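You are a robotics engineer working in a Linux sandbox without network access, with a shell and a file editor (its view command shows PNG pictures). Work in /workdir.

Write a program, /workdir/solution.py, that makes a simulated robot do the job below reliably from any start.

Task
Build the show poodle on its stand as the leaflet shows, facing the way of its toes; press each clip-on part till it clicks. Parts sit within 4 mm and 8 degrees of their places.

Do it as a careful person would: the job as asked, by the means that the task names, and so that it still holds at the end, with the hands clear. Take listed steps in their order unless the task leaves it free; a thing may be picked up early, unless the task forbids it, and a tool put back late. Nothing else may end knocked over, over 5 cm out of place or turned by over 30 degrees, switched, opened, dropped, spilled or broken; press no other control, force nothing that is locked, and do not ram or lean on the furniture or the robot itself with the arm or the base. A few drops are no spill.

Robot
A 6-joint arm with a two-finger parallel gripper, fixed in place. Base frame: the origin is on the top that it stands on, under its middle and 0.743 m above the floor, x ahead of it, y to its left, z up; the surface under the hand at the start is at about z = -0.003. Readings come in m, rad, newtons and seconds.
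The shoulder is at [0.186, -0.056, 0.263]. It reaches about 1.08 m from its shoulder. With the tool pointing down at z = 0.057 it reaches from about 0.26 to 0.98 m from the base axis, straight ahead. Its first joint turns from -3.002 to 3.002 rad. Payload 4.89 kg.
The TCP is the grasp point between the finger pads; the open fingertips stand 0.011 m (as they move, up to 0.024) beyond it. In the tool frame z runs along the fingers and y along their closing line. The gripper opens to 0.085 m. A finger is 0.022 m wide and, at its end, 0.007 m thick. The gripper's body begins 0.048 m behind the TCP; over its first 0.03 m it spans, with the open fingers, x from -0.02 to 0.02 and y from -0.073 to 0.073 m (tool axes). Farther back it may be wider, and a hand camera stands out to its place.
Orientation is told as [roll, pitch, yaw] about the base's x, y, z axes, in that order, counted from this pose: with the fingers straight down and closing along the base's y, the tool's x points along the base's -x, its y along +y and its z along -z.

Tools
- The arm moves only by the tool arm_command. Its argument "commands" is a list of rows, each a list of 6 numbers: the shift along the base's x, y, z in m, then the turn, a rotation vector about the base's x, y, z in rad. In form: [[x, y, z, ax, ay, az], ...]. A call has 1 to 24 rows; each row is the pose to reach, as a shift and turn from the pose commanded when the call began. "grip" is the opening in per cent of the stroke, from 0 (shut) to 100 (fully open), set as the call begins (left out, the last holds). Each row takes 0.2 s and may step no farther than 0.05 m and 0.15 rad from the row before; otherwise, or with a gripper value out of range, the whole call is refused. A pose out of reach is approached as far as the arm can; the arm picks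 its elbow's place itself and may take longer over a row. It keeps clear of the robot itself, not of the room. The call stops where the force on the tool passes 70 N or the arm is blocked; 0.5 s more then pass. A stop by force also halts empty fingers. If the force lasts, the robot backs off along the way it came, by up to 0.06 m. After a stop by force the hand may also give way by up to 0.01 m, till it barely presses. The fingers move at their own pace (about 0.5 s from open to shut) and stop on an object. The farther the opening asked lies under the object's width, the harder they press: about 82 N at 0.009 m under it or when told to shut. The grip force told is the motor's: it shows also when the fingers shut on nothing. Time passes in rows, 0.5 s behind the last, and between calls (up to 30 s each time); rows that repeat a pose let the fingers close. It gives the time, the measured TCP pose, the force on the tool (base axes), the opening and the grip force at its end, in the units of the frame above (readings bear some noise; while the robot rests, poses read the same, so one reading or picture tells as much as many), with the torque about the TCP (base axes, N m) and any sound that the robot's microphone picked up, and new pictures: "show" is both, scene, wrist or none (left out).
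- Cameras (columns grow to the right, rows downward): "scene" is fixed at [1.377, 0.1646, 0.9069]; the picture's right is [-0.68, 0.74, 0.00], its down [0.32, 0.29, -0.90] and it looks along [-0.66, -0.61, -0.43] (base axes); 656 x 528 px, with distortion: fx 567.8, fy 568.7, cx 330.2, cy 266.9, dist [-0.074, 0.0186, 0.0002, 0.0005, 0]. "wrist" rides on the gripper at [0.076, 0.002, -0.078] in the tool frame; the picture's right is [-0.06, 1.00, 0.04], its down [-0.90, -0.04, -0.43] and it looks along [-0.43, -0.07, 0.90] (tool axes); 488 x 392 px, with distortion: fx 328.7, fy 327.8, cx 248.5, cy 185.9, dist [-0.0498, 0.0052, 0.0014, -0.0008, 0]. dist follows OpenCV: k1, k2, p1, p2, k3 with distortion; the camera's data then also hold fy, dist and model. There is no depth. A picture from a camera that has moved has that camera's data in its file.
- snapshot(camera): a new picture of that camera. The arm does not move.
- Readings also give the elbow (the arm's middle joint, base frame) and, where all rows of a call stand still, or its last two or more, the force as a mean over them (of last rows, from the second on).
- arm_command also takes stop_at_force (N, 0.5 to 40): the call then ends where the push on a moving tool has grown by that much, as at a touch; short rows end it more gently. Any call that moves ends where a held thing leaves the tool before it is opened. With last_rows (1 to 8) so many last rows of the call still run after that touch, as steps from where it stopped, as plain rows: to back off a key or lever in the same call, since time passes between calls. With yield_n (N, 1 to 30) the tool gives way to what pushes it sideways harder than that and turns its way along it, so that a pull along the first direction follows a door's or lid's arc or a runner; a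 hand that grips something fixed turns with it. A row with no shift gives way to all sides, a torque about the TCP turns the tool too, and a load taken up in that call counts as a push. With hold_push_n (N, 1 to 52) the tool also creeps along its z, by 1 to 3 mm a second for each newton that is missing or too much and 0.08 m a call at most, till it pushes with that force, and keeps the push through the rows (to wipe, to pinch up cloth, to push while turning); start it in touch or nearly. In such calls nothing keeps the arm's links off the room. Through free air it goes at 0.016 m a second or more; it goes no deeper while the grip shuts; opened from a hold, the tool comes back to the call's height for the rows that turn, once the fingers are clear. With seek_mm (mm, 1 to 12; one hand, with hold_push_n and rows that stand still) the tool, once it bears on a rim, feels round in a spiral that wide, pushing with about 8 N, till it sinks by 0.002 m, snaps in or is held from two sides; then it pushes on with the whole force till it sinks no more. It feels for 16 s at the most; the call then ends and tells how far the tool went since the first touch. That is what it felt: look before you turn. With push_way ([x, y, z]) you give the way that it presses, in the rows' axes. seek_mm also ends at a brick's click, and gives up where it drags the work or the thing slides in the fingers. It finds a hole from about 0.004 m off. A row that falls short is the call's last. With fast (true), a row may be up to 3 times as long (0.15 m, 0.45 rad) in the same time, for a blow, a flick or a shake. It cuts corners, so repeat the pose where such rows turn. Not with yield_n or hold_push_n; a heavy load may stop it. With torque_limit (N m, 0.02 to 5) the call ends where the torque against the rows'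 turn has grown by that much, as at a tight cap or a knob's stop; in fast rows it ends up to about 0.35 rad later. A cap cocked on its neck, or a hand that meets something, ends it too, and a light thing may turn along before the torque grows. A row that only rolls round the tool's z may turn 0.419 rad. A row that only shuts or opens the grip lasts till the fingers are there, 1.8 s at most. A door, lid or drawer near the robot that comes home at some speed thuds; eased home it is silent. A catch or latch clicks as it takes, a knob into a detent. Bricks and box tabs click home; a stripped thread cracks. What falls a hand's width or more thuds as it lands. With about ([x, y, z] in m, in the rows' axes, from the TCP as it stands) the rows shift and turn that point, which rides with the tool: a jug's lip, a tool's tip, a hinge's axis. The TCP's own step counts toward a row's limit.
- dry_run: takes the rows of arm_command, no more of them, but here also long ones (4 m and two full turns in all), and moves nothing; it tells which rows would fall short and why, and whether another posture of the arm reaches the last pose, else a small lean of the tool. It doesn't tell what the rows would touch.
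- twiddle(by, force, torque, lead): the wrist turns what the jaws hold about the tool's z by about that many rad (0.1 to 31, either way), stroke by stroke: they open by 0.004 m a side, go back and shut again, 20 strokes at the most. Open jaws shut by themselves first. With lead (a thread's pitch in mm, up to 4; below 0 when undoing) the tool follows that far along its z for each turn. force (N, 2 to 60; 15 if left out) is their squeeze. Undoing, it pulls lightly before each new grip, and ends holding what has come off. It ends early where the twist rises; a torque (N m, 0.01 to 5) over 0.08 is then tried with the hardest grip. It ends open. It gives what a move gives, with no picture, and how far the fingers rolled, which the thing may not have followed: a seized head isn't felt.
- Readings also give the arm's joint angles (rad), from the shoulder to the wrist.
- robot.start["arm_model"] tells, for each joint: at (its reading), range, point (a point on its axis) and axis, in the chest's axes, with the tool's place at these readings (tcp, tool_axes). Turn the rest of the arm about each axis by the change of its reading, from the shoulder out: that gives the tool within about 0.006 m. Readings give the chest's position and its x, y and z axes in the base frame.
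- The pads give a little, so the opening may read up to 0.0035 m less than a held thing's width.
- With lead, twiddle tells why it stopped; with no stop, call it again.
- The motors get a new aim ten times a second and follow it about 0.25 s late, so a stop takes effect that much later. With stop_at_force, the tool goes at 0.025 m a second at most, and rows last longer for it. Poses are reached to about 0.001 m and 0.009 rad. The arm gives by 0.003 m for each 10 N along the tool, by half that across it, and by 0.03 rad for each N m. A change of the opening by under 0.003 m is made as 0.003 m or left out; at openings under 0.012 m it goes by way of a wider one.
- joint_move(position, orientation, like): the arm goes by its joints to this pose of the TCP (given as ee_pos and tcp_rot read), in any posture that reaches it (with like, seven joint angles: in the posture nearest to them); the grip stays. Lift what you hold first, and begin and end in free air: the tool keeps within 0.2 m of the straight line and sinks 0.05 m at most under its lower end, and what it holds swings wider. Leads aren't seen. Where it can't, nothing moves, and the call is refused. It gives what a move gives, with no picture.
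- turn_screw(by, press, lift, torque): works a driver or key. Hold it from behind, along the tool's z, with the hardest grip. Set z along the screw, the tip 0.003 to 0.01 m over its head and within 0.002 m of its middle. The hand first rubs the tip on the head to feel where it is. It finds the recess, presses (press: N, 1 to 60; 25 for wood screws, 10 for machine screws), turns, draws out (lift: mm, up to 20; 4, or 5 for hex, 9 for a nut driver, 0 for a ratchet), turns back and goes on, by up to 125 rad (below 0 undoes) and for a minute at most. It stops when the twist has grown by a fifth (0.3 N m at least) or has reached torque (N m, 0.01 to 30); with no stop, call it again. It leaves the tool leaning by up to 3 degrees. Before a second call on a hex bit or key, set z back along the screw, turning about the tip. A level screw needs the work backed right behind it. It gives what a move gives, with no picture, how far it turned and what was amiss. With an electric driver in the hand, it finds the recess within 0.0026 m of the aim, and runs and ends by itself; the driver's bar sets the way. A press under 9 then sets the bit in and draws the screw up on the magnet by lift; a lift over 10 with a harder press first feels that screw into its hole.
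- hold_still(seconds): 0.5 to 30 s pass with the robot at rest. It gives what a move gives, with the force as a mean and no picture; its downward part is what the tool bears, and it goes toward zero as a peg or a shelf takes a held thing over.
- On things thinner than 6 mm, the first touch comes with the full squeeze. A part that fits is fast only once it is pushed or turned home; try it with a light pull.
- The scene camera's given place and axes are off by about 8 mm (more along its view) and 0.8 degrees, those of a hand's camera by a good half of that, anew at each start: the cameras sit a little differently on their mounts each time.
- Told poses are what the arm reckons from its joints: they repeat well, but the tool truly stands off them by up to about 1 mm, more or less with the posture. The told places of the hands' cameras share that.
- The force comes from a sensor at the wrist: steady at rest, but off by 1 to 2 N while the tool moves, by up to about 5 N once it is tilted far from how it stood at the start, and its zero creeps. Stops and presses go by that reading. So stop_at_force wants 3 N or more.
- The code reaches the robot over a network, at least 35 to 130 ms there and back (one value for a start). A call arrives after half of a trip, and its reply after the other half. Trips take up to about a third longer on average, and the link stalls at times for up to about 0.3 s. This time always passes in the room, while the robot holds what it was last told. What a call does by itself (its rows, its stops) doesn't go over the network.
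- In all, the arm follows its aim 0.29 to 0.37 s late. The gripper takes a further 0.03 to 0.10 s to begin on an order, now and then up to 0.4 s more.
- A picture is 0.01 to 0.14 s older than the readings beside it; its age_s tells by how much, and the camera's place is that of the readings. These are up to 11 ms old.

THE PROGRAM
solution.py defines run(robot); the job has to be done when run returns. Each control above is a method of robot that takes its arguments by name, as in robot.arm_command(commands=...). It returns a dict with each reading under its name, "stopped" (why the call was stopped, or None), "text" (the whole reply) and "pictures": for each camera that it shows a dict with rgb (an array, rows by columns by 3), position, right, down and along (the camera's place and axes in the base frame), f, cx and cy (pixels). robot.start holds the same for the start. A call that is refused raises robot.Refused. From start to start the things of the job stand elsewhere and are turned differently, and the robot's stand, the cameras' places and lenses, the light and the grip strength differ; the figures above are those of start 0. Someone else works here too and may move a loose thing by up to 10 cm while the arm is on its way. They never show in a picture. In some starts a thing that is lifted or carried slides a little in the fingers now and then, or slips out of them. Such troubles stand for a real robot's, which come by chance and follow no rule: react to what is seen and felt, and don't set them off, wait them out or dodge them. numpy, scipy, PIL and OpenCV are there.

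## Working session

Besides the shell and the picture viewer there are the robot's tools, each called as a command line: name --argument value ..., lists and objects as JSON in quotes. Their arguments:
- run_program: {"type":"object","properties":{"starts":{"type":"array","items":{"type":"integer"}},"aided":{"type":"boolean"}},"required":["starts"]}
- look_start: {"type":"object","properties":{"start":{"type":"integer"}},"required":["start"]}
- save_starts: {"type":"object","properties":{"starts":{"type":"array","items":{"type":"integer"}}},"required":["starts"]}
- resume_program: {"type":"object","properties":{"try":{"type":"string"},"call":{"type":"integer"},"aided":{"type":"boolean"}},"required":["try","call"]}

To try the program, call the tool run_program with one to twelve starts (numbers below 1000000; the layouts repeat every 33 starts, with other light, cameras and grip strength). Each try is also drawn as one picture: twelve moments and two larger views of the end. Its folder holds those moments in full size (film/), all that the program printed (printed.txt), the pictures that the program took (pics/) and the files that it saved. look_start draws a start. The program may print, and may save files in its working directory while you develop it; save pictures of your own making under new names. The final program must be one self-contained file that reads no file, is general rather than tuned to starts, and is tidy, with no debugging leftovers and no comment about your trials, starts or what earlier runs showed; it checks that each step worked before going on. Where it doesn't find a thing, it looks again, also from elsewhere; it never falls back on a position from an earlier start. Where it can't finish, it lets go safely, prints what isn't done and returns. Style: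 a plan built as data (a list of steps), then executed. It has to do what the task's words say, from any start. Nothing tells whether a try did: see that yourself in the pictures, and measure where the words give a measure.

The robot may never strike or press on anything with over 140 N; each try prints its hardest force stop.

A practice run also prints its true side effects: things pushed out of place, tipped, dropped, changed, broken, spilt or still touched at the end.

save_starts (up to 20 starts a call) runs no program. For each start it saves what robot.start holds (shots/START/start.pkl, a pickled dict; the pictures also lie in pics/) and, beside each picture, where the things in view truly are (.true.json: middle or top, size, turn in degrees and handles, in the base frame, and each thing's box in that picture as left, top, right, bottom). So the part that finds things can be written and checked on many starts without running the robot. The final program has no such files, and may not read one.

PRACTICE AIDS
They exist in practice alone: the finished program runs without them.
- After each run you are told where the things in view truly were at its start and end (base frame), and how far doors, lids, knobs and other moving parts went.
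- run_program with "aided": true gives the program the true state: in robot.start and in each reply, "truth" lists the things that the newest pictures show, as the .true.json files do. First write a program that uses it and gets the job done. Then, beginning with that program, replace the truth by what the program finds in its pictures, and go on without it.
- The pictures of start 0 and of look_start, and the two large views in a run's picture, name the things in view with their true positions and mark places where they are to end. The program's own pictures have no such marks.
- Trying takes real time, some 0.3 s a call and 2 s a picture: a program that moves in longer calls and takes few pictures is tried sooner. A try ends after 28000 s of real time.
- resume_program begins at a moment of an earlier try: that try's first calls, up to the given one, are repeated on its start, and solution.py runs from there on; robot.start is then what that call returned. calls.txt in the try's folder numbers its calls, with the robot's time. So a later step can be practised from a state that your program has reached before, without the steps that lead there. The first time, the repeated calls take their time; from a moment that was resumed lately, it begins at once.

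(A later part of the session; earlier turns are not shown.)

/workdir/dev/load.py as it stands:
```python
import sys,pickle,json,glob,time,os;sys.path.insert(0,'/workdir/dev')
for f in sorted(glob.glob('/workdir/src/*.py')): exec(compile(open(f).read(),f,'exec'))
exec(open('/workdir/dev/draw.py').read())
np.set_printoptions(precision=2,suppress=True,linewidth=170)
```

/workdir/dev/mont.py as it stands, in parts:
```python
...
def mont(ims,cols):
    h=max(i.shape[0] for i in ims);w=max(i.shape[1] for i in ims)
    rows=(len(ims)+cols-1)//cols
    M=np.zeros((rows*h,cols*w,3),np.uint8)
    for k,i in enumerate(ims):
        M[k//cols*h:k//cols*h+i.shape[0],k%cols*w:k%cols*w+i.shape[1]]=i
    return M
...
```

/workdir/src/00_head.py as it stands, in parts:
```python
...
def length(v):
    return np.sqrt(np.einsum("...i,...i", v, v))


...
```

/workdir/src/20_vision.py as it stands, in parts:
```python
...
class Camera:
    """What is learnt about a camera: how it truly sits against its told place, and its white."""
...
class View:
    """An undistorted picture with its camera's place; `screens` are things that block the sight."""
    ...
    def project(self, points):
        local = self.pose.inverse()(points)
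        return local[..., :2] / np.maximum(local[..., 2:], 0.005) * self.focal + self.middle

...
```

View /workdir/runs/046_start3020/film.png

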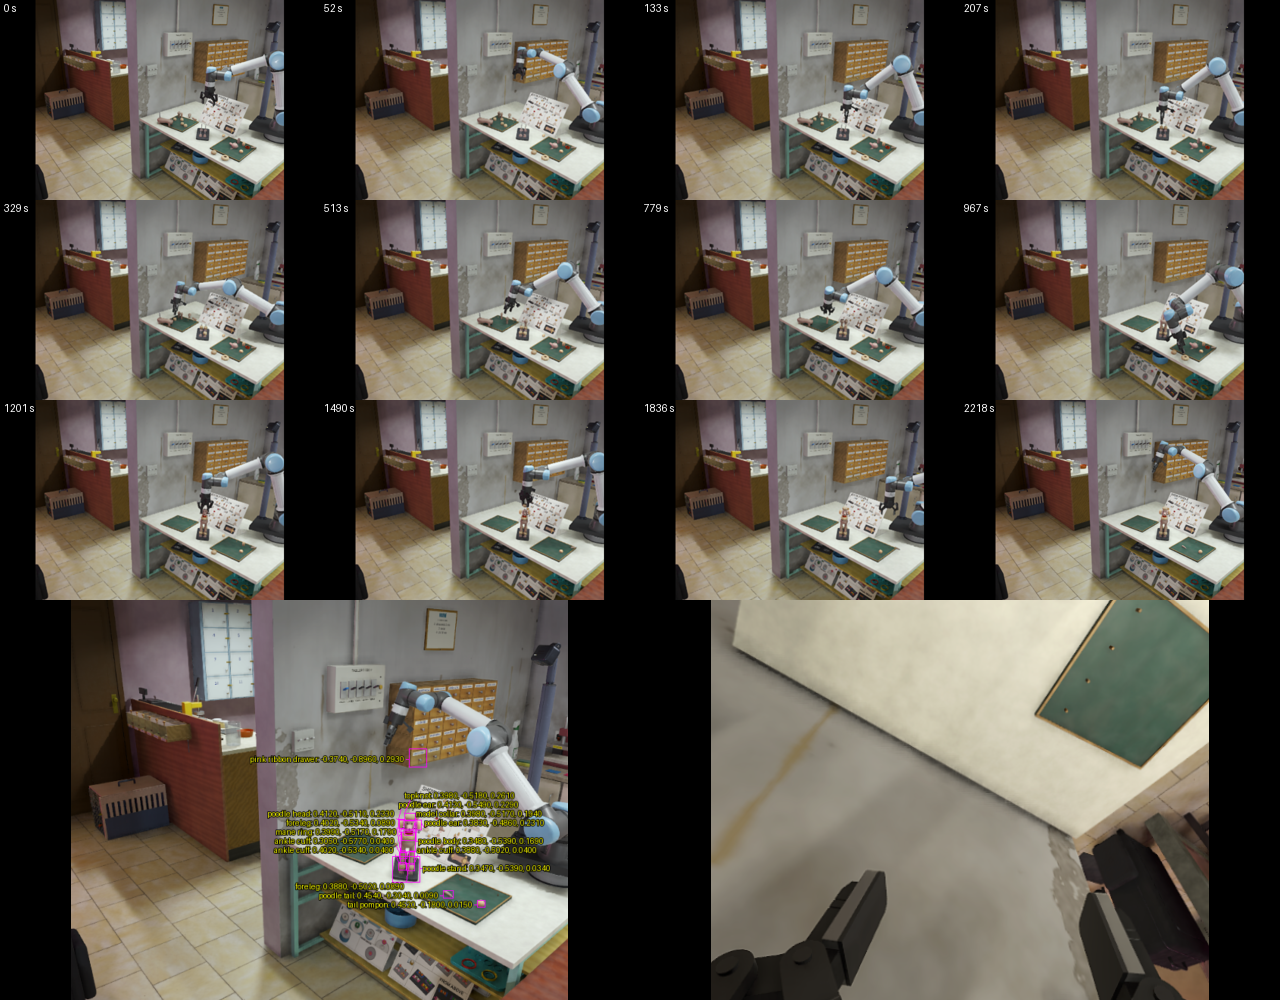

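```bash
cd /workdir && cat dev/show.py dev/mont.py dev/debug.py; nproc
```

```text
# usage: show.py RUN out.png  spec...   spec: N (call number: whole picture with all outlines) or Nc (crop on the thing fitted after it)
exec(open('/workdir/dev/load.py').read())
KINDS={k.name:k for k in list(globals().values()) if isinstance(k,Kind)}
def undump(d): return Thing(KINDS[d[0]],Pose(d[1],d[2]),d[3])
def getrun(run,only=None):
    pics,fits=pickle.load(open(f'/workdir/runs/{run}/log.pkl','rb')); s=pickle.load(open(f'/workdir/runs/{run}/state0.pkl','rb')) if os.path.exists(f'/workdir/runs/{run}/state0.pkl') else pickle.load(open(sorted(glob.glob(f'/workdir/runs/{run}/state*.pkl'))[0],'rb'))
    cam=Camera(); cam.correction,cam.white=Pose(*s['cam'][:2]),s['cam'][2]
    V={}
    for p in pics:
        if p['cam']!='wrist' or (only is not None and p['n'] not in only): continue
        v=View(p['pic'],cam); r=p['reading']; v.tool=Pose(r['ee_pos'],Rotation.from_euler('xyz',r['tcp_rot']).as_matrix()@TOOL_DOWN); v.add_screen(fingers(v.tool,min(r['finger_gap'],STROKE))); v.truth=p['truth']; v.who=p['who']; v.n=p['n']; V[p['n']]=v
    return V,fits
class Fake:
    Refused=Exception
    def __init__(s,start): s.start=start
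    def snapshot(s,**k): return s.start
    def dry_run(s,**k): return {}
def getstate(run,k):
    s=pickle.load(open(f'/workdir/runs/{run}/state{k}.pkl','rb')); b=Builder(Fake(s['start'])); b.arm.reading=s['reading']; b.arm.mount=Pose(*s['mount'])
    r = b.room; r.bench, r.scale, r.pegs = s['bench'], s['scale'], s['pegs']
    for p, R, h in s['mats']:
        m = Mat.__new__(Mat); m.pose, m.half = Pose(p, R), h; r.mats.append(m)
    r.leaflet = Thing(Kind('leaflet', [Piece(s['leaf'][0] / MM, 'steel')]), Pose(*s['leaf'][1:]))
    r.built, r.loose = [undump(d) for d in s['built']], [undump(d) for d in s['loose']]
    b.arm.camera.correction, b.arm.camera.white = Pose(*s['cam'][:2]), s['cam'][2]
    return b
def whole(v,things,pegs=(),k=1.5):
    im=cv2.resize((255*(v.rgb.clip(0,255)/255)**.8)[...,::-1].astype(np.uint8),None,fx=k,fy=k,interpolation=cv2.INTER_CUBIC)
    f=lambda p:tuple(int(round(x*16)) for x in (p+.5)*k-.5)
    for t in things:
        if t.shows_in(v):
            for p in v.project(t.world(outline(t,v,things,4)[0])): cv2.circle(im,f(p),10,(255,60,0),-1,16,4)
    if len(pegs):
        P=v.project(pegs)
        for p in P[v.holds(P)]: cv2.circle(im,f(p),10,(0,0,255),-1,16,4)
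    cv2.putText(im,str(v.n),(3,14),0,.5,(0,255,255)); return im
if __name__=='__main__':
    V,fits=getrun(sys.argv[1],[int(a.rstrip('cr')) for a in sys.argv[3:]]); ims=[]
    for a in sys.argv[3:]:
        n=int(a.rstrip('cr')); f=next((f for f in fits if f[0]>=n and f[1]!='survey'),fits[-1]); t=undump(f[2]); o=[undump(d) for d in f[3]]
        ims.append(crop(t,V[n],o,label=f'{n} {f[1]} {t.kind.name}') if a[-1]=='c' else whole(V[n],[] if a[-1]=='r' else [t]+o))
    cols=4 if ims[0].shape[1]==320 else 2
    h=max(i.shape[0] for i in ims);w=max(i.shape[1] for i in ims);cols=min(cols,len(ims));M=np.zeros((h*-(-len(ims)//cols),w*cols,3),np.uint8)
    for j,i in enumerate(ims): M[j//cols*h:j//cols*h+i.shape[0],j%cols*w:j%cols*w+i.shape[1]]=i
    cv2.imwrite(sys.argv[2],M)
def holding(run,k,n):
    "builder in the state of step k, holding the load measured at call n"
    pics,fits=pickle.load(open(f'/workdir/runs/{run}/log.pkl','rb')); b=getstate(run,k); arm=b.arm
    f=[f for f in fits if f[1]=='load' and f[0]>=n][0]; arm.reading=[p for p in pics if p['n']==f[0]][0]['reading']
    t=undump(f[2]); arm.load=t.at(arm.pose.inverse()@t.pose); b.room.loose=[undump(d) for d in f[3]][len(b.room.built):]
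    return b
def tour(run):
    pics,fits=pickle.load(open(f'/workdir/runs/{run}/log.pkl','rb')); cam=Camera(); V=[]; T={}
    for p in pics:
        if p['who'][-2]=='from_above':
            v=View(p['pic'],cam); r=p['reading']; v.tool=Pose(r['ee_pos'],Rotation.from_euler('xyz',r['tcp_rot']).as_matrix()@TOOL_DOWN); v.add_screen(fingers(v.tool,.085)); v.n=p["n"]; V.append(v)
            for u in p['truth'] or []: T[u['name']]=u
    return V,T
import sys,cv2,numpy as np
def mont(ims,cols):
    h=max(i.shape[0] for i in ims);w=max(i.shape[1] for i in ims)
    rows=(len(ims)+cols-1)//cols
    M=np.zeros((rows*h,cols*w,3),np.uint8)
    for k,i in enumerate(ims):
        M[k//cols*h:k//cols*h+i.shape[0],k%cols*w:k%cols*w+i.shape[1]]=i
    return M
if __name__=='__main__':
    out=sys.argv[1];cols=int(sys.argv[2]);s=float(sys.argv[3])
    ims=[]
    for f in sys.argv[4:]:
        i=cv2.resize(cv2.imread(f),None,fx=s,fy=s,interpolation=cv2.INTER_CUBIC if s>1 else cv2.INTER_AREA)
        cv2.putText(i,f[-28:],(3,12),0,0.4,(0,255,255),1)
        ims.append(i)
    cv2.imwrite(out,mont(ims,cols))


# ======== development wrapper (not part of the final program) ========
import pickle, time, sys, traceback, os
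np.set_printoptions(precision=1, suppress=True, linewidth=200)
cv2.setNumThreads(1)
class Spy:
    def __init__(s, robot, start=None, n=0):
        s.r, s.start, s.Refused, s.n, s.truth, s.pics, s.t = robot, start or robot.start, robot.Refused, n, robot.start.get('truth') or [], [], 0
        s.f = open('trace.txt', 'w')
    def log(s, *a): print(*a, file=s.f, flush=True)
    def __getattr__(s, name):
        def call(**k):
            if s.n > 2100: raise KeyboardInterrupt('too many calls')
            r = getattr(s.r, name)(**k); s.n += 1
            if r.get('truth'): s.truth = r['truth']
            if name == 'snapshot':
                a = getattr(B[0], 'arm', None) if B else None
                s.pics.append(dict(n=s.n, cam=k['camera'], pic=r['pictures'][k['camera']], truth=r.get('truth'), reading={x: y for x, y in (a.reading if a else s.start).items() if x != 'pictures'}, who=[f.name for f in traceback.extract_stack()[-7:-1]]))
                s.log(f'  #{s.n} pic', s.pics[-1]['who'][-2])
            elif name == 'dry_run':
                if 'would fall short' in r: s.log(f'  #{s.n} dry', r['text'][:130])
            else:
                s.t = r['t']
                extra = {x: y for x, y in r.items() if x not in ('text', 't', 'ee_pos', 'tcp_rot', 'contact_force', 'torque', 'finger_gap', 'grasp_force', 'joint angles', 'elbow', 'chest position', 'chest axes', 'truth', 'pictures') and not x.startswith(('stops so far', 'joints allow', 'stopped in', 'mean force')) and y is not None}
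                if 'changed by as much' in str(extra.get('stopped')): extra['stopped'] = extra['stopped'][11:17] + 'force'
                s.log(f'  #{s.n} t{r["t"]:.0f}', len(k.get('commands', [])), np.array(k['commands'][-1][:3]) * 1e3 if 'commands' in k else name, {x: round(y, 1) if isinstance(y, float) else y for x, y in k.items() if x != 'commands'} or '', '->', np.array(r['ee_pos']) * 1e3, 'F', r['contact_force'], 'gap %.1f/%.0f' % (r['finger_gap'] * 1e3, r['grasp_force']), extra or '')
            return r
        return call
B = []; FITS = []
def dump(t): return (t.kind.name, t.pose.p, t.pose.R, t.scale)
def terr(t):
    c = [u for u in B[0].arm.robot.truth if t.kind.name.replace('pompom', 'pompon').replace('tail', 'poodle tail') in u['name']]
    if not c: return ''
    u = min(c, key=lambda u: length(t.centre - u['centre']))
    return f'err {(t.centre - u["centre"]) * 1e3} truetilt {u["tilt"]}'
def tilt(t): return np.degrees(angle_between(t.axis, EZ))
def note(tag, t):
    a = B[0].arm; FITS.append((a.robot.n, tag, dump(t), [dump(o) for o in a.room.things if o is not t], a.camera.correction.p, a.camera.correction.R))
def wrap(cls, name, before=None, after=None):
    if not hasattr(cls, name): return
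    f = getattr(cls, name)
    def g(self, *a, **k):
        c = before(self, *a, **k) if before else None
        r = f(self, *a, **k)
        if after: after(self, c, r, *a, **k)
        return r
    setattr(cls, name, g)
def L(*a): B[0].arm.robot.log(*a)
exec(HOOKS)
def save_state(b, k):
    r = b.room
    pickle.dump(dict(n=b.arm.robot.n, start={x: y for x, y in b.arm.robot.start.items()}, bench=r.bench, scale=r.scale, pegs=r.pegs, mats=[(m.pose.p, m.pose.R, m.half) for m in r.mats], leaf=(r.leaflet.kind.points, r.leaflet.pose.p, r.leaflet.pose.R),
                     built=[dump(t) for t in r.built], loose=[dump(t) for t in r.loose], cam=(b.arm.camera.correction.p, b.arm.camera.correction.R, b.arm.camera.white), mount=(b.arm.mount.p, b.arm.mount.R), reading={x: y for x, y in b.arm.reading.items() if x != 'pictures'}), open(f'state{k}.pkl', 'wb'))
KINDS = {k.name: k for k in list(globals().values()) if isinstance(k, Kind)}
def undump(d): return Thing(KINDS[d[0]], Pose(d[1], turn(rotvec_of(d[2]))), d[3])
def load_state(b, s):
    r = b.room; r.bench, r.scale, r.pegs = s['bench'], s['scale'], s['pegs'] if RESUME[0] > '013' else s['pegs'][:80:8] - [.002, 0, .006]
    for p, R, h in s['mats']:
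        m = Mat.__new__(Mat); m.pose, m.half = Pose(p, R), h; r.mats.append(m)
    r.leaflet = Thing(Kind('leaflet', [Piece(s['leaf'][0] / MM, 'steel')]), Pose(*s['leaf'][1:]))
    r.built, r.loose = [undump(d) for d in s['built']], [undump(d) for d in s['loose']]
    b.arm.camera.correction, b.arm.camera.white = Pose(*s['cam'][:2]), s['cam'][2]
real_run = run
def run(robot):
    s = pickle.load(open(f'/workdir/runs/{RESUME[0]}/state{RESUME[1]}.pkl', 'rb')) if RESUME else None
    spy = Spy(robot, {**s['start'], **{x: y for x, y in s['reading'].items()}} if s else None, s['n'] if s else 0)
    wrap(Builder, '__init__', lambda self, r: B.append(self))
    first = RESUME[1] if RESUME else 0
    all_steps = list(PLAN)
    _sv = Lookout.survey
    Lookout.survey = (lambda self, w: load_state(B[0], s)) if s else (lambda self, w: _sv(self, [x.kind for x in all_steps]))
    def pre(self, step):
        k = all_steps.index(step); save_state(self, k); L(f'STEP {k} {step.kind.name} call {spy.n} t {spy.t:.0f} cpu {time.process_time():.0f}')
    wrap(Builder, 'carry_out', pre)
    _co = Builder.carry_out
    Builder.carry_out = lambda self, step: _co(self, step) if first <= PLAN.index(step) < LAST else None
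    if s: Builder.make_room = lambda self, steps: None
    if LAST < 18: Builder.inspect = lambda self: ['cut short']
    wrap(Builder, 'inspect', lambda self: (save_state(self, 18), L(f'STEP 18 inspect call {spy.n}')), lambda self, c, r: [L('   f', t.kind.name, self.room.built[0].local(t.pose.p) * 1e3, 'tilt %.1f' % tilt(t), terr(t)) for t in self.room.built])
    def bark(*a): raise KeyboardInterrupt('cpu watchdog')
    try:
        import signal; signal.signal(signal.SIGVTALRM, bark); signal.setitimer(signal.ITIMER_VIRTUAL, 1100)
    except Exception as e: L('no watchdog', e)
    try:
        real_run(spy)
    except BaseException:
        L(traceback.format_exc()); print(traceback.format_exc()[-500:])
    finally:
        try: save_state(B[0], 'end')
        except Exception: L(traceback.format_exc())
        L(f'END call {spy.n} t {spy.t:.0f} cpu {time.process_time():.0f}')
        pickle.dump((spy.pics, FITS), open('log.pkl', 'wb'))
2
```

```bash
cd /workdir && head -5 runs/046_start3020/calls.txt; cat runs/046_start3020/pics/007_wrist.json; ls runs/046_start3020/pics/*.png | wc -l; cat dev/load.py; cat src/20_vision.py
```

```text
1 0.0 s snapshot
2 1.8 s arm_command
3 1.9 s dry_run
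4 6.8 s arm_command
5 8.2 s arm_command
{"position": [0.4915, -0.107, 0.4401], "right": [0.8418, -0.5399, 0.0008], "down": [-0.4893, -0.7624, 0.4236], "along": [-0.2281, -0.357, -0.9058], "f": 285.5, "cx": 258.6, "cy": 188.0, "fy": 285.4, "dist": [-0.0695, 0.0136, -0.0003, -0.0003, 0], "model": "radial", "age_s": 0.019}289
import sys,pickle,json,glob,time,os;sys.path.insert(0,'/workdir/dev')
for f in sorted(glob.glob('/workdir/src/*.py')): exec(compile(open(f).read(),f,'exec'))
exec(open('/workdir/dev/draw.py').read())
np.set_printoptions(precision=2,suppress=True,linewidth=170)
# ------------------------------------------------------------------------- pictures, outlines

class Camera:
    """What is learnt about a camera: how it truly sits against its told place, and its white."""

    def __init__(self):
        self.correction = Pose()
        self.white = np.ones(3)


class View:
    """An undistorted picture with its camera's place; `screens` are things that block the sight."""

    def __init__(self, picture, camera):
        self.camera, self.screens = camera, []
        axes = np.array([picture["right"], picture["down"], picture["along"]], float).T
        self.told = Pose(picture["position"], Rotation.from_matrix(axes).as_matrix())
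        self.focal = np.array([picture["f"], picture.get("fy", picture["f"])], float)
        self.middle = np.array([picture["cx"], picture["cy"]], float)
        matrix = np.array([[self.focal[0], 0, self.middle[0]], [0, self.focal[1], self.middle[1]], [0, 0, 1]])
        raw = np.ascontiguousarray(picture["rgb"])
        self.size = np.array(raw.shape[1::-1])
        maps = cv2.initUndistortRectifyMap(matrix, np.array(picture.get("dist", np.zeros(5)), float), None, matrix,
                                           raw.shape[1::-1], cv2.CV_32FC1)
        self.rgb = cv2.remap(raw.astype(np.float32), *maps, cv2.INTER_CUBIC, borderMode=cv2.BORDER_REPLICATE).clip(0)
        self.clear = np.ones(raw.shape[:2], np.uint8)
        self.develop()

    def develop(self):
        """Splits the picture into brightness, warmth and yellow-against-pink."""
        red, green, blue = np.moveaxis(self.rgb / self.camera.white, 2, 0)
        planes = np.dstack([(red + green + blue) / 3, red - (green + blue) / 2, green - 0.3 * red - 0.7 * blue])
        self.planes = cv2.GaussianBlur(planes.astype(np.float32), (0, 0), 0.6)
        self.warmth = self.planes[..., 1] / (self.planes[..., 0] + 10)
        self.warm = np.clip((self.warmth - 0.05) / 0.06, 0, 1)

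    @property
    def pose(self):
        return self.told @ self.camera.correction

    def project(self, points):
        local = self.pose.inverse()(points)
        return local[..., :2] / np.maximum(local[..., 2:], 0.005) * self.focal + self.middle

    def rays(self, pixels):
        flat = (np.asarray(pixels, float) - self.middle) / self.focal
        return unit(np.concatenate([flat, np.ones_like(flat[..., :1])], -1) @ self.pose.R.T)

    def uncovered(self, things, margin=0):
        """1 where none of the things covers the picture."""
        mask = np.ones(self.rgb.shape[:2], np.uint8)
        for thing in things:
            for patch in patches(thing, self):
                cv2.fillConvexPoly(mask, patch.corners.round().astype(np.int32), 0)
        return cv2.erode(mask, None, iterations=margin)

    def add_screen(self, thing):
        self.screens.append(thing)
        self.clear = self.clear & self.uncovered([thing])

    def sees(self, pixels):
        return self.holds(pixels) & (sample(self.clear, pixels) > 0)

    def holds(self, pixels, margin=4):
        return np.all((pixels >= margin) & (pixels < self.size - margin), -1)


def sample(image, pixels):
    """The image's values at these places, which may have any array shape."""
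    flat = np.asarray(pixels, np.float32).reshape(-1, 2)
    rows = len(flat) // 1024 + 1
    padded = np.zeros((rows * 1024, 2), np.float32)
    padded[:len(flat)] = flat.clip(-1e4, 1e4)
    values = cv2.remap(image, padded.reshape(rows, 1024, 2), None, cv2.INTER_LINEAR, borderMode=cv2.BORDER_REPLICATE)
    return values.reshape(rows * 1024, -1)[:len(flat)].reshape(np.shape(pixels)[:-1] + image.shape[2:])


class Patch:
    """The convex patch that one piece of a thing covers in a view."""

    def __init__(self, thing, piece, view):
        self.thing, self.piece = thing, piece
        self.eye = thing.local(view.pose.p)
        pixels = view.project(thing.world(piece.points))
        order = cv2.convexHull(pixels.astype(np.float32), returnPoints=False).ravel()
        self.corners, self.points = pixels[order], piece.points[order]
        self.sides = np.roll(self.corners, -1, 0) - self.corners
        self.normals = unit(self.sides[:, ::-1] * [1, -1])
        self.low, self.high = self.corners.min(0), self.corners.max(0)

    def distance(self, pixels):
        return (pixels @ self.normals.T - (self.normals * self.corners).sum(1)).max(-1)

    def border(self, spacing):
        """Evenly spaced points of the border, in the thing's frame, and their outward normals."""
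        ends = np.cumsum(length(self.sides))
        count = int(np.clip(ends[-1] / spacing, 6, 240))
        along = (np.arange(count) + 0.5) * ends[-1] / count
        side = np.searchsorted(ends, along)
        rest = ((ends[side] - along) / np.maximum(length(self.sides)[side], 1e-9))[:, None]
        return rest * self.points[side] + (1 - rest) * np.roll(self.points, -1, 0)[side], self.normals[side]

    def stands_before(self, points):
        planes = self.piece.planes
        front = planes[planes[:, :3] @ self.eye + planes[:, 3] > 0]
        return (self.thing.local(points) @ front[:, :3].T + front[:, 3]).max(-1, initial=-1) < -0.3 * MM


def patches(thing, view):
    return [Patch(thing, piece, view) for piece in thing.pieces if piece.facing is None]


def outline(thing, view, others=(), spacing=2.5):
    """The thing's edges that this view can show: points in its frame, normals and colours."""
    eye = thing.local(view.pose.p)
    own = patches(thing, view)
    mouths = [Patch(thing, piece, view) for piece in thing.pieces
              if piece.facing is not None and piece.facing @ unit(eye - piece.centre) > 0.4]
    shown = [patch for patch in own + mouths if patch.piece.colour != "steel"]
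    borders = [patch.border(spacing) for patch in shown]
    points, normals = (np.vstack(column) for column in zip(*borders))
    source = np.repeat(np.arange(len(shown)), [len(border[0]) for border in borders])
    colours = np.array([patch.piece.colour for patch in shown])[source]
    world = thing.world(points)
    pixels = view.project(world)
    beside = pixels + normals
    keep = view.holds(pixels) & ((world - view.pose.p) @ view.pose.R[:, 2] > 0.03)
    near = [other for other in others if other is not thing and other.overlaps(thing, view.pose.p)]
    for patch in own + [patch for other in near + view.screens for patch in patches(other, view)]:
        margin = 0.0 if patch.thing is thing else 2.0
        tested = keep & np.all((beside > patch.low - margin) & (beside < patch.high + margin), 1)
        if patch in shown:
            tested &= source != shown.index(patch)
        tested[tested] = patch.distance(beside[tested]) < margin
        if tested.any():
            keep[tested] = (colours[tested] != patch.piece.colour) & ~patch.stands_before(world[tested])
    return points[keep], normals[keep], colours[keep]


Edges = namedtuple("Edges", "points normals pixels weights offsets")


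def find_edges(thing, view, reach, others=()):
    """Looks for the picture's edge within `reach` pixels across each point of the outline."""
    points, normals, colours = outline(thing, view, others)
    pixels = view.project(thing.world(points))
    steps = np.arange(-np.ceil(reach) - 2, np.ceil(reach) + 2.1, 0.5)
    across = pixels[:, None] + steps[:, None] * normals[:, None]
    along = normals[:, None, ::-1] * [1, -1]
    profile = sum(sample(view.planes, across + k * along) for k in (-1, 0, 1)) / 3
    level = ndimage.gaussian_filter1d(profile[..., 0], 4, axis=1, mode="nearest") + 25
    fall = -2 * ndimage.gaussian_filter1d(profile, 1.4, axis=1, order=1, mode="nearest")
    light, warm, yellow = np.moveaxis(fall, 2, 0)
    kind = colours[:, None]
    warm = np.where(kind == "post", -warm, warm)
    coloured = np.sqrt(np.maximum(warm, -0.4 * warm) ** 2 + (0.6 * yellow) ** 2 + (0.14 * light) ** 2)
    strength = np.select([kind == "bore", kind == "plate"], [-0.2 * light - 0.2 * warm, -0.2 * light], coloured).clip(0)
    peak = np.zeros(strength.shape, bool)
    peak[:, 1:-1] = (strength[:, 1:-1] > strength[:, :-2]) & (strength[:, 1:-1] >= strength[:, 2:])
    contrast = strength / level
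    merit = peak * (np.abs(steps) <= reach) * contrast / (contrast + 0.06) * np.exp(-0.7 * (steps / reach) ** 2)
    rows, best = np.arange(len(points)), merit.argmax(1).clip(1, len(steps) - 2)
    before, at, after = (strength[rows, best + k] for k in (-1, 0, 1))
    offsets = steps[best] + (0.25 * (before - after) / np.minimum(before - 2 * at + after, -1e-6)).clip(-0.5, 0.5)
    weights = np.clip((contrast[rows, best] - 0.008) / 0.022, 0, 1) * (merit[rows, best] > 0)
    return Edges(points, normals, pixels + offsets[:, None] * normals, weights, offsets)


def agreement(thing, views, others=()):
    """The share of the thing's outline that lies on edges of the pictures."""
    found = [find_edges(thing, view, 2.5, others) for view in views]
    hits = sum((edges.weights * np.exp(-(edges.offsets / 1.6) ** 4)).sum() for edges in found)
    return hits / max(sum(len(edges.weights) for edges in found), 12)


def adjust(things, views, stiffness, others=(), reaches=(6, 4, 2.5, 2), calibrate=False):
    """Moves the things till their outlines lie on the pictures' edges.

    `stiffness` holds rows that tie each thing's shift and turn to where it was (1 / spread).
    With `calibrate` the things' common size and the camera's mounting are fitted as well.
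    """
    camera = views[0].camera
    count = 6 * len(things)
    origins = [(thing.centre, thing.pose.R) for thing in things]
    for reach in reaches:
        found = [(k, view, find_edges(thing, view, reach, [*things, *others]))
                 for k, thing in enumerate(things) for view in views if thing.shows_in(view)]
        for _ in range(3):
            normal, pull = np.zeros((count + 7, count + 7)), np.zeros(count + 7)
            for k, view, edges in found:
                columns = np.r_[6 * k:6 * k + 6, count:count + 7]
                slopes, errors = edge_errors(things[k], view, edges)
                weights = edges.weights / (1 + (errors / (0.3 * reach)) ** 2)
                normal[np.ix_(columns, columns)] += slopes.T @ (weights[:, None] * slopes)
                pull[columns] -= slopes.T @ (weights * errors)
            for k, (thing, (centre, R)) in enumerate(zip(things, origins)):
                own = slice(6 * k, 6 * k + 6)
                normal[own, own] += stiffness.T @ stiffness
                pull[own] -= stiffness.T @ stiffness @ np.r_[thing.centre - centre, rotvec_of(thing.pose.R @ R.T)]
            shared = np.r_[10, [200] * 3, [100] * 3] ** 2.0
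            normal[count:, count:] += np.diag(shared)
            pull[count:] -= shared * np.r_[things[0].scale - 1, camera.correction.p, rotvec_of(camera.correction.R)]
            size = count + 7 if calibrate else count
            step = np.linalg.solve(normal[:size, :size], pull[:size])
            for k, thing in enumerate(things):
                thing.nudge(step[6 * k:6 * k + 3], step[6 * k + 3:6 * k + 6], step[count] if calibrate else 0)
            if calibrate:
                camera.correction = camera.correction @ Pose(step[-6:-3], turn(step[-3:]))


def edge_errors(thing, view, edges):
    """Pixel errors across the edges, and their slopes by the thing's pose, size and the mounting."""
    pose, world = view.pose, thing.world(edges.points)
    local = pose.inverse()(world)
    scaled = edges.normals * view.focal / local[:, 2:]
    in_camera = np.c_[scaled, -(scaled * local[:, :2]).sum(1) / local[:, 2]]
    slope, arm = in_camera @ pose.R.T, world - thing.centre
    slopes = np.c_[slope, np.cross(arm, slope), (slope * arm).sum(1) / thing.scale, -in_camera, -np.cross(local, in_camera)]
    return slopes, ((view.project(world) - edges.pixels) * edges.normals).sum(1)


def ties(shift, tilt, axes=np.eye(3)):
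    """Stiffness rows for these spreads of shift (m) and turn (rad) along the columns of `axes`."""
    spreads = np.r_[np.broadcast_to(shift, 3), np.broadcast_to(tilt, 3)]
    return np.kron(np.eye(2), axes.T) / spreads[:, None]


LEVEL = ties(0.01, (1e-5, 1e-5, 0.3))
```

```bash
cd /workdir && cat > dev/rawpics.py <<'E'
# views from a run's pics folder
def rawviews(run,cam=None):
    cam=cam or Camera(); V={}
    for f in sorted(glob.glob(f'/workdir/runs/{run}/pics/*_wrist.json'),key=lambda f:int(os.path.basename(f).split('_')[0])):
        n=int(os.path.basename(f).split('_')[0]); V[n]=f
    def get(n):
        p=json.load(open(V[n])); p['rgb']=cv2.imread(V[n][:-4]+'png')[...,::-1]; v=View(p,cam); v.n=n; return v
    return V,get
def seeing(run,point,maxd=0.5):
    V,get=rawviews(run); out=[]
    for n,f in V.items():
        p=json.load(open(f)); d=np.array(point)-p['position']; l=np.array([d@p['right'],d@p['down'],d@p['along']])
        if l[2]>0 and length(d)<maxd and abs(l[0]/l[2])<.6 and abs(l[1]/l[2])<.5: out.append((n,round(length(d),2),round(float(np.hypot(*l[:2])/l[2]),2)))
    return out
def cropat(v,point,r=40,k=4):
    c=v.project(np.array(point)[None])[0]; M=np.array([[k,0,k*(r-c[0])],[0,k,k*(r-c[1])]])
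    im=cv2.warpAffine((255*(v.rgb.clip(0,255)/255)**.8)[...,::-1].astype(np.uint8),M,(2*r*k,2*r*k),flags=cv2.INTER_CUBIC); cv2.putText(im,str(v.n),(3,14),0,.5,(0,255,255)); return im
E
cat > /tmp/b.py <<'E'
__name__='x'; exec(open('/workdir/dev/show.py').read()); exec(open('/workdir/dev/rawpics.py').read())
from mont import mont
P=(0.454,-0.304,0.009); s=seeing('046_start3020',P); print(s)
V,get=rawviews('046_start3020')
ns=[n for n,d,o in s]; ns=ns[:4]+ns[-12:]
cv2.imwrite('/tmp/m.png',mont([cropat(get(n),P) for n in ns],4))
E
python3 /tmp/b.py
```

```text
[(0, np.float64(0.46), 0.63), (1, np.float64(0.46), 0.63), (7, np.float64(0.48), 0.16), (10, np.float64(0.45), 0.14), (15, np.float64(0.47), 0.16), (19, np.float64(0.48), 0.17), (230, np.float64(0.36), 0.32), (278, np.float64(0.39), 0.23), (434, np.float64(0.49), 0.34), (598, np.float64(0.41), 0.56), (603, np.float64(0.41), 0.58), (624, np.float64(0.28), 0.48), (640, np.float64(0.46), 0.4), (642, np.float64(0.45), 0.42), (655, np.float64(0.44), 0.26), (678, np.float64(0.43), 0.54), (680, np.float64(0.41), 0.58), (697, np.float64(0.41), 0.54), (721, np.float64(0.45), 0.35), (725, np.float64(0.43), 0.43), (739, np.float64(0.44), 0.27), (746, np.float64(0.25), 0.21), (749, np.float64(0.18), 0.41), (753, np.float64(0.16), 0.36), (758, np.float64(0.15), 0.38), (767, np.float64(0.33), 0.18), (771, np.float64(0.29), 0.13), (774, np.float64(0.3), 0.16), (778, np.float64(0.2), 0.3), (781, np.float64(0.19), 0.3), (785, np.float64(0.16), 0.11), (790, np.float64(0.15), 0.1), (794, np.float64(0.46), 0.39), (798, np.float64(0.45), 0.4), (822, np.float64(0.49), 0.26), (847, np.float64(0.46), 0.56), (850, np.float64(0.49), 0.24), (858, np.float64(0.28), 0.6), (873, np.float64(0.44), 0.37), (877, np.float64(0.42), 0.41), (924, np.float64(0.21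), 0.36), (928, np.float64(0.13), 0.59), (933, np.float64(0.14), 0.43), (939, np.float64(0.14), 0.43), (962, np.float64(0.49), 0.19), (965, np.float64(0.24), 0.48), (1028, np.float64(0.28), 0.16), (1031, np.float64(0.35), 0.2), (1036, np.float64(0.35), 0.2), (1049, np.float64(0.25), 0.53), (1053, np.float64(0.42), 0.38), (1057, np.float64(0.36), 0.49), (1261, np.float64(0.15), 0.23), (1270, np.float64(0.17), 0.05), (1273, np.float64(0.16), 0.03), (1278, np.float64(0.16), 0.21), (1287, np.float64(0.32), 0.04), (1291, np.float64(0.32), 0.02), (1295, np.float64(0.32), 0.02), (1298, np.float64(0.38), 0.46), (1302, np.float64(0.29), 0.55), (1305, np.float64(0.42), 0.37), (1308, np.float64(0.32), 0.21), (1312, np.float64(0.35), 0.2), (1315, np.float64(0.28), 0.16)]
```

View /tmp/m.png

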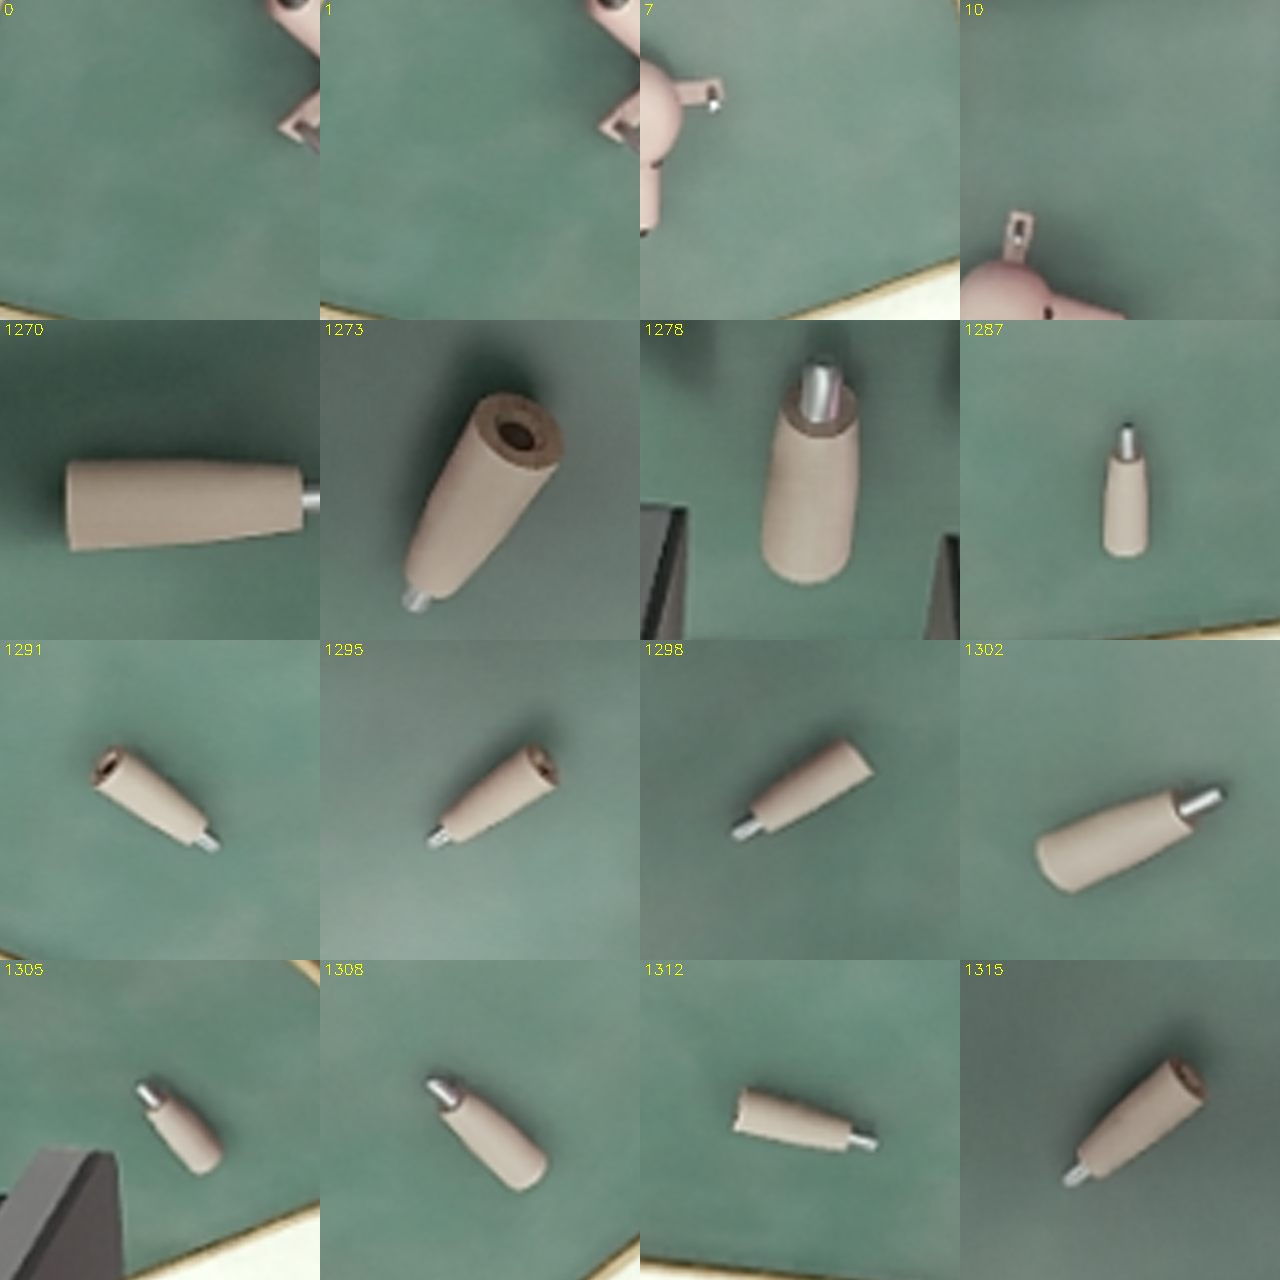

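save_starts --starts '[3017,3020,3022,3023,3025]'

```text
shots/3017: start.pkl, pics/000_scene.true.json, pics/000_wrist.true.json
shots/3020: start.pkl, pics/000_scene.true.json, pics/000_wrist.true.json
shots/3022: start.pkl, pics/000_scene.true.json, pics/000_wrist.true.json
shots/3023: start.pkl, pics/000_scene.true.json, pics/000_wrist.true.json
shots/3025: start.pkl, pics/000_scene.true.json, pics/000_wrist.true.json
```

```bash
cd /workdir && cat src/46_arm.py src/42_hand.py
```

```text
class Dropped(Trouble):
    """The held part has left the fingers."""

    def __init__(self, thing):
        super().__init__(f"the {thing.kind.name} slipped out of the fingers")
        self.thing = thing


class Arm:
    """Moves the robot clear of what the room holds. `load` is the held thing, in the tool frame."""

    GIVE = np.array([0.15, 0.15, 0.38]) * MM  # for each newton
    BERTH = 0.02  # kept from everything on the way
    SIDESTEPS = [np.zeros(3)] + [0.025 * heading(angle) for angle in np.arange(8) * np.pi / 4]

    def __init__(self, robot, room):
        self.robot, self.room = robot, room
        self.reading = robot.start
        self.linkage, self.camera = Linkage(robot.start), Camera()
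        self.load, self.clicks, self.stride = None, 0, 0.048
        self.mount = self.pose.inverse() @ self.picture().told

    @property
    def pose(self):
        return Pose(self.reading["ee_pos"], Rotation.from_euler("xyz", self.reading["tcp_rot"]).as_matrix() @ TOOL_DOWN)

    @property
    def gap(self):
        return min(self.reading["finger_gap"], STROKE)

    @property
    def force(self):
        return np.array(self.reading["contact_force"])

    @property
    def joints(self):
        solved = self.linkage.joints(self.pose, 0)
        return np.delete(self.reading["joint angles"], 2) if solved is None else solved

    @property
    def held(self):
        thing = self.load.at(self.pose @ self.load.pose)
        if thing.kind.soft:
            thing.squash(self.pose.R[:, 1], self.gap + 0.5 * MM)
        return thing

    def picture(self):
        view = View(self.robot.snapshot(camera="wrist")["pictures"]["wrist"], self.camera)
        view.add_screen(fingers(self.pose, self.gap))
        if self.room.leaflet:
            view.add_screen(self.room.leaflet)
        return view

    def command(self, rows, **options):
        try:
            self.reading = self.robot.arm_command(commands=rows, **options)
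        except self.robot.Refused as refusal:
            raise Trouble(f"a move was refused ({refusal})") from refusal
        self.clicks += any(sound in str(self.reading.get("heard")) for sound in ("snap", "click"))
        if self.load and self.reading["grasp_force"] < 3:
            thing, self.load = self.load.at(self.held.pose), None
            raise Dropped(thing)
        return not self.reading["stopped"]

    def rest(self, rows=2, **options):
        return self.command([[0.0] * 6] * rows, **options)

    def grip(self, gap):
        self.rest(3, grip=float(np.clip(100 * gap / STROKE, 0, 100)))

    def follow(self, poses, step=0.048, **options):
        """Goes straight from pose to pose; tells whether it got there without a stop."""
        start = self.pose
        path = rows_through(start, poses, step) + poses[-1:]
        for first in range(0, len(path), 21):
            part = path[first:first + 21]
            if not self.command(as_commands(start, part), **options) or length(part[-1].p - self.pose.p) > 0.02:
                return False
            start = part[-1]
        return True

    def feel_to(self, goal, step, force):
        """Goes gently to the goal, on past mere brushes; False if something stands in the way."""
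        idle = self.force
        for _ in range(3):
            if self.follow([goal], step, stop_at_force=force) or length(goal.p - self.pose.p) < 1.5 * MM:
                return True
            if length(self.force - idle) > force:
                break
        return False

    def settle(self, goal, tolerance):
        """Takes out what is left between the tool and its goal; False if it bears on something."""
        idle = self.force
        for _ in range(3):
            if length(goal.p - self.pose.p) < tolerance and length(rotvec_of(goal.R @ self.pose.R.T)) < 0.005:
                break
            self.follow([goal], 0.01)
            if length(self.force - idle) > 3.5:
                return False
        return True

    def shift(self, shift):
        self.follow([self.pose.shifted(shift)], 0.01)

    def push(self, idle, force, lowest):
        """Pushes straight down, bit by bit, up to this force over the `idle` reading or till it clicks."""
        clicks = self.clicks
        for _ in range(25):
            felt = self.force - idle
            if self.clicks > clicks or felt[2] > force or self.pose.p[2] < lowest:
                break
            self.shift(self.GIVE * np.r_[felt[:2], -np.clip(force - felt[2], 3, 7)])

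    def ease(self, idle):
        """Gives way till hardly any force is left on the tool."""
        for _ in range(4):
            if length(self.force - idle) < 2.5:
                break
            self.shift(self.GIVE * (self.force - idle))

    def allows(self, poses):
        """Whether the robot can go through these poses without meeting itself."""
        chosen = [poses[k] for k in np.unique(np.linspace(0, len(poses) - 1, 24).round().astype(int))]
        try:
            return "would fall short" not in self.robot.dry_run(commands=as_commands(self.pose, chosen))
        except self.robot.Refused:
            return False

    def clearance(self, tool, gap, obstacles):
        """The least spare room round hand and arm at this pose; the pads may come near the floor."""
        joints = self.linkage.joints(tool, 0)
        if joints is None:
            return -1.0
        pads, rest = obstacles.above(tool, gap, obstacles.floor)
        links = self.linkage.chain(joints)[1]
        round_links = obstacles.to_links(links)  # a lack of it counts double, as the links feel nothing
        return min(8 * pads, rest, obstacles.to_hand(tool, gap), round_links, 2 * round_links, 4 * to_forearm(tool, links))

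    def raised(self, pose, height):
        """Joint angles for the pose lifted to this height, drawn to mid-reach as far as need be."""
        lifted = pose.shifted(EZ * max(height - pose.p[2], 0))
        outward = (lifted.p - self.linkage.TOOL * pose.R[:, 2] - self.linkage.base) * [1, 1, 0]
        for share in np.linspace(0, 1, 11):
            joints = self.linkage.joints(lifted.shifted(share * (0.5 * unit(outward) - outward)), 0.025)
            if joints is not None:
                return joints
        return None

    def ascent(self, pose, heights, free):
        """A free way up from the pose through as many of the heights as can be; it steps aside where it must."""
        path = [pose]
        for height in heights:
            options = ((self.raised(path[-1].shifted(aside), height), berth)
                       for berth in (self.BERTH, 0.01, 0.003) for aside in self.SIDESTEPS)
            options = ((self.linkage.chain(joints)[0], berth) for joints, berth in options if joints is not None)
            higher = next((option for option, berth in options if free([path[-1], option], berth)), None)
            if higher is None:
                break
            path.append(higher)
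        return path[1:]

    def routes(self, goal, gap):
        """Ways to the goal that keep clear of the things on the bench, the lowest first."""
        start, obstacles = self.pose, self.room.obstacles()

        def spare(pose):
            room = self.clearance(pose, gap, obstacles)
            return min(room, obstacles.to_load(self.load.at(pose @ self.load.pose))) if self.load else room

        ends = [(pose, max(spare(pose), -0.01)) for pose in (start, goal)]

        def free(poses, berth=self.BERTH):
            return all(spare(pose) > min([berth] + [room - 0.002 + 0.12 * length(pose.p - end.p) for end, room in ends])
                       for pose in rows_through(poses[0], poses[1:], 0.025))

        low, high = sorted((start.p[2], goal.p[2]))
        heights = high + 0.035 * np.arange(np.ceil((low - high) / 0.035), max((0.52 - high) / 0.035, 1))
        up, down = (self.ascent(pose, heights, free) for pose in (start, goal))
        levels = [level for level in range(min(len(up), len(down))) if heights[level] >= high]
        for level, detour in [(level, False) for level in levels] + [(level, True) for level in levels[-3:]]:
            stops = [self.linkage.joints(pose, 0) for pose in (up[level], down[level])]
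            if detour:
                stops[1:1] = [np.r_[stop[0], 0.1, 1.45, 1.55, np.pi / 2, stop[5]] for stop in stops]
            across = [up[level]] + [pose for pair in itertools.pairwise(stops) for pose in self.linkage.sweep(*pair)]
            path = up[:level] + across + down[:level][::-1] + [goal]
            path = [pose for before, pose in zip([start] + path, path) if not pose.matches(before)] or [goal]
            if free(across):
                yield path

    def travel(self, goal, gap=None):
        """Goes to the goal through free air, to end with the fingers `gap` apart; False if there is no way."""
        gap = self.gap if gap is None else gap
        routes = self.routes(goal, min(gap, self.gap)) if self.effort(goal) < np.inf else ()
        path = next(filter(self.allows, itertools.islice(routes, 0, 12, 3)), None)
        if path is None:
            return False
        if gap < self.gap - MM:
            self.grip(gap)
        if not self.follow(path, self.stride):
            self.stride = 0.015
            raise Trouble(f"the arm was stopped on its way ({self.reading['stopped']})")
        if gap > self.gap + MM and not self.load:
            self.grip(gap)
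        return True

    def rise(self, height, step=0.048):
        """Goes up to this height, as straight as the reach allows."""
        joints = self.raised(self.pose, height)
        self.follow([self.pose.shifted(0.02 * EZ)] if joints is None else self.linkage.sweep(self.joints, joints), step)

    def effort(self, goal):
        """The largest turn of a joint on the way to the goal; infinite if it is out of reach."""
        joints = self.linkage.joints(goal)
        return np.inf if joints is None else np.abs(joints - self.joints).max()

    def eye_pose(self, target, distance, azimuth, slant):
        """The tool pose that aims the camera at the target, towards `azimuth` and `slant` off plumb."""
        along = np.sin(slant) * heading(azimuth) - np.cos(slant) * EZ
        right = heading(azimuth + np.pi / 2)
        return Pose(target - distance * along, np.c_[right, np.cross(along, right), along]) @ self.mount.inverse()

    def look(self, target, distance, count, slants=(0.35, 0.6, 0.85), known=(), subject=None):
        """Pictures of the target from directions well apart from each other and from `known` views."""
        obstacles, blockers = self.room.obstacles(), self.room.obstacles(subject).tree
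        options = []
        for azimuth, slant, extra in itertools.product(np.arange(16) * np.pi / 8, slants, (0, 0.05, 0.12, 0.2)):
            past_load = 0.42 * distance * heading(azimuth + np.pi / 2) if self.load else 0
            tool = self.eye_pose(target + past_load, distance + extra, azimuth, slant)
            if self.clearance(tool, STROKE, obstacles) > 0.018:
                way = unit(tool(self.mount.p) - target)
                sight = blockers.query(target + np.arange(0.035, distance + extra, 0.01)[:, None] * way)[0].min()
                options.append((tool, way, -4 * extra - 50 * max(0.018 - sight, 0)))
        views = []
        while options and len(views) < count:
            ways = [view.pose.p - target for view in (*known, *views)]
            options.sort(key=lambda option: option[2] - 0.08 * self.effort(option[0])
                         + min([1.2] + [angle_between(option[1], way) for way in ways]))
            if self.travel(options.pop()[0], None if self.load else STROKE):
                views.append(self.picture())
                if self.load:
                    views[-1].add_screen(self.held)
        return views or [self.picture()]


STROKE = 0.085


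def tip_reach(gap):
    """How far the fingertips stand beyond the TCP at this opening."""
    return np.sqrt(0.0567 ** 2 - (gap / 2 - 0.0055) ** 2) - 0.032


def hand_boxes(gap):
    """The hand as boxes (low and high corner, tool frame), to be mirrored in y; the pad comes first."""
    y, tip = gap / 2 / MM, tip_reach(gap) / MM
    return MM * np.array([
        [(-11, y, tip - 14), (11, y + 8, tip)],
        [(-11, y, tip - 38), (11, y + 14, tip - 14)],
        [(-19, y - 2, tip - 55), (19, y + 29, tip - 36)],
        [(-20, 0.6 * y, -48), (20, 70, tip - 55)],
        [(-20, -70, -95), (20, 70, -48)],
        [(-52, -40, -145), (40, 40, -82)],
        [(30, -28, -135), (100, 28, -76)],
        [(-54, -45, -270), (54, 45, -115)]])


def to_link(points, link):
    first, last, radius = link
    way = unit(last - first)
    along = np.clip((points - first) @ way, 0, length(last - first))
    return length(points - first - along[:, None] * way).min(initial=1) - radius


def to_forearm(tool, links):
    """The spare room between the wide open hand and the arm's own forearm."""
    return to_link(tool(list(itertools.product((-0.02, 0.02), (-0.073, 0.073), (-0.095, -0.055, -0.015)))), links[1])


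def pinched(points, tip):
    """Where the pads, which reach to `tip`, meet these points (tool frame) along the closing line."""
    between = points[(np.abs(points[:, 0]) < 0.011) & (np.abs(points[:, 2] - tip + 0.018) < 0.019), 1]
    return between.min(initial=0), between.max(initial=0)


def fingers(tool, gap):
    """The fingers as a thing that blocks the hand camera's sight."""
    boxes = hand_boxes(gap)[:3] / MM + [[-1], [1]]
    return Thing(Kind("fingers", [block(*(box * [1, side, 1]).T, "steel") for box in boxes for side in (1, -1)]), tool)
```

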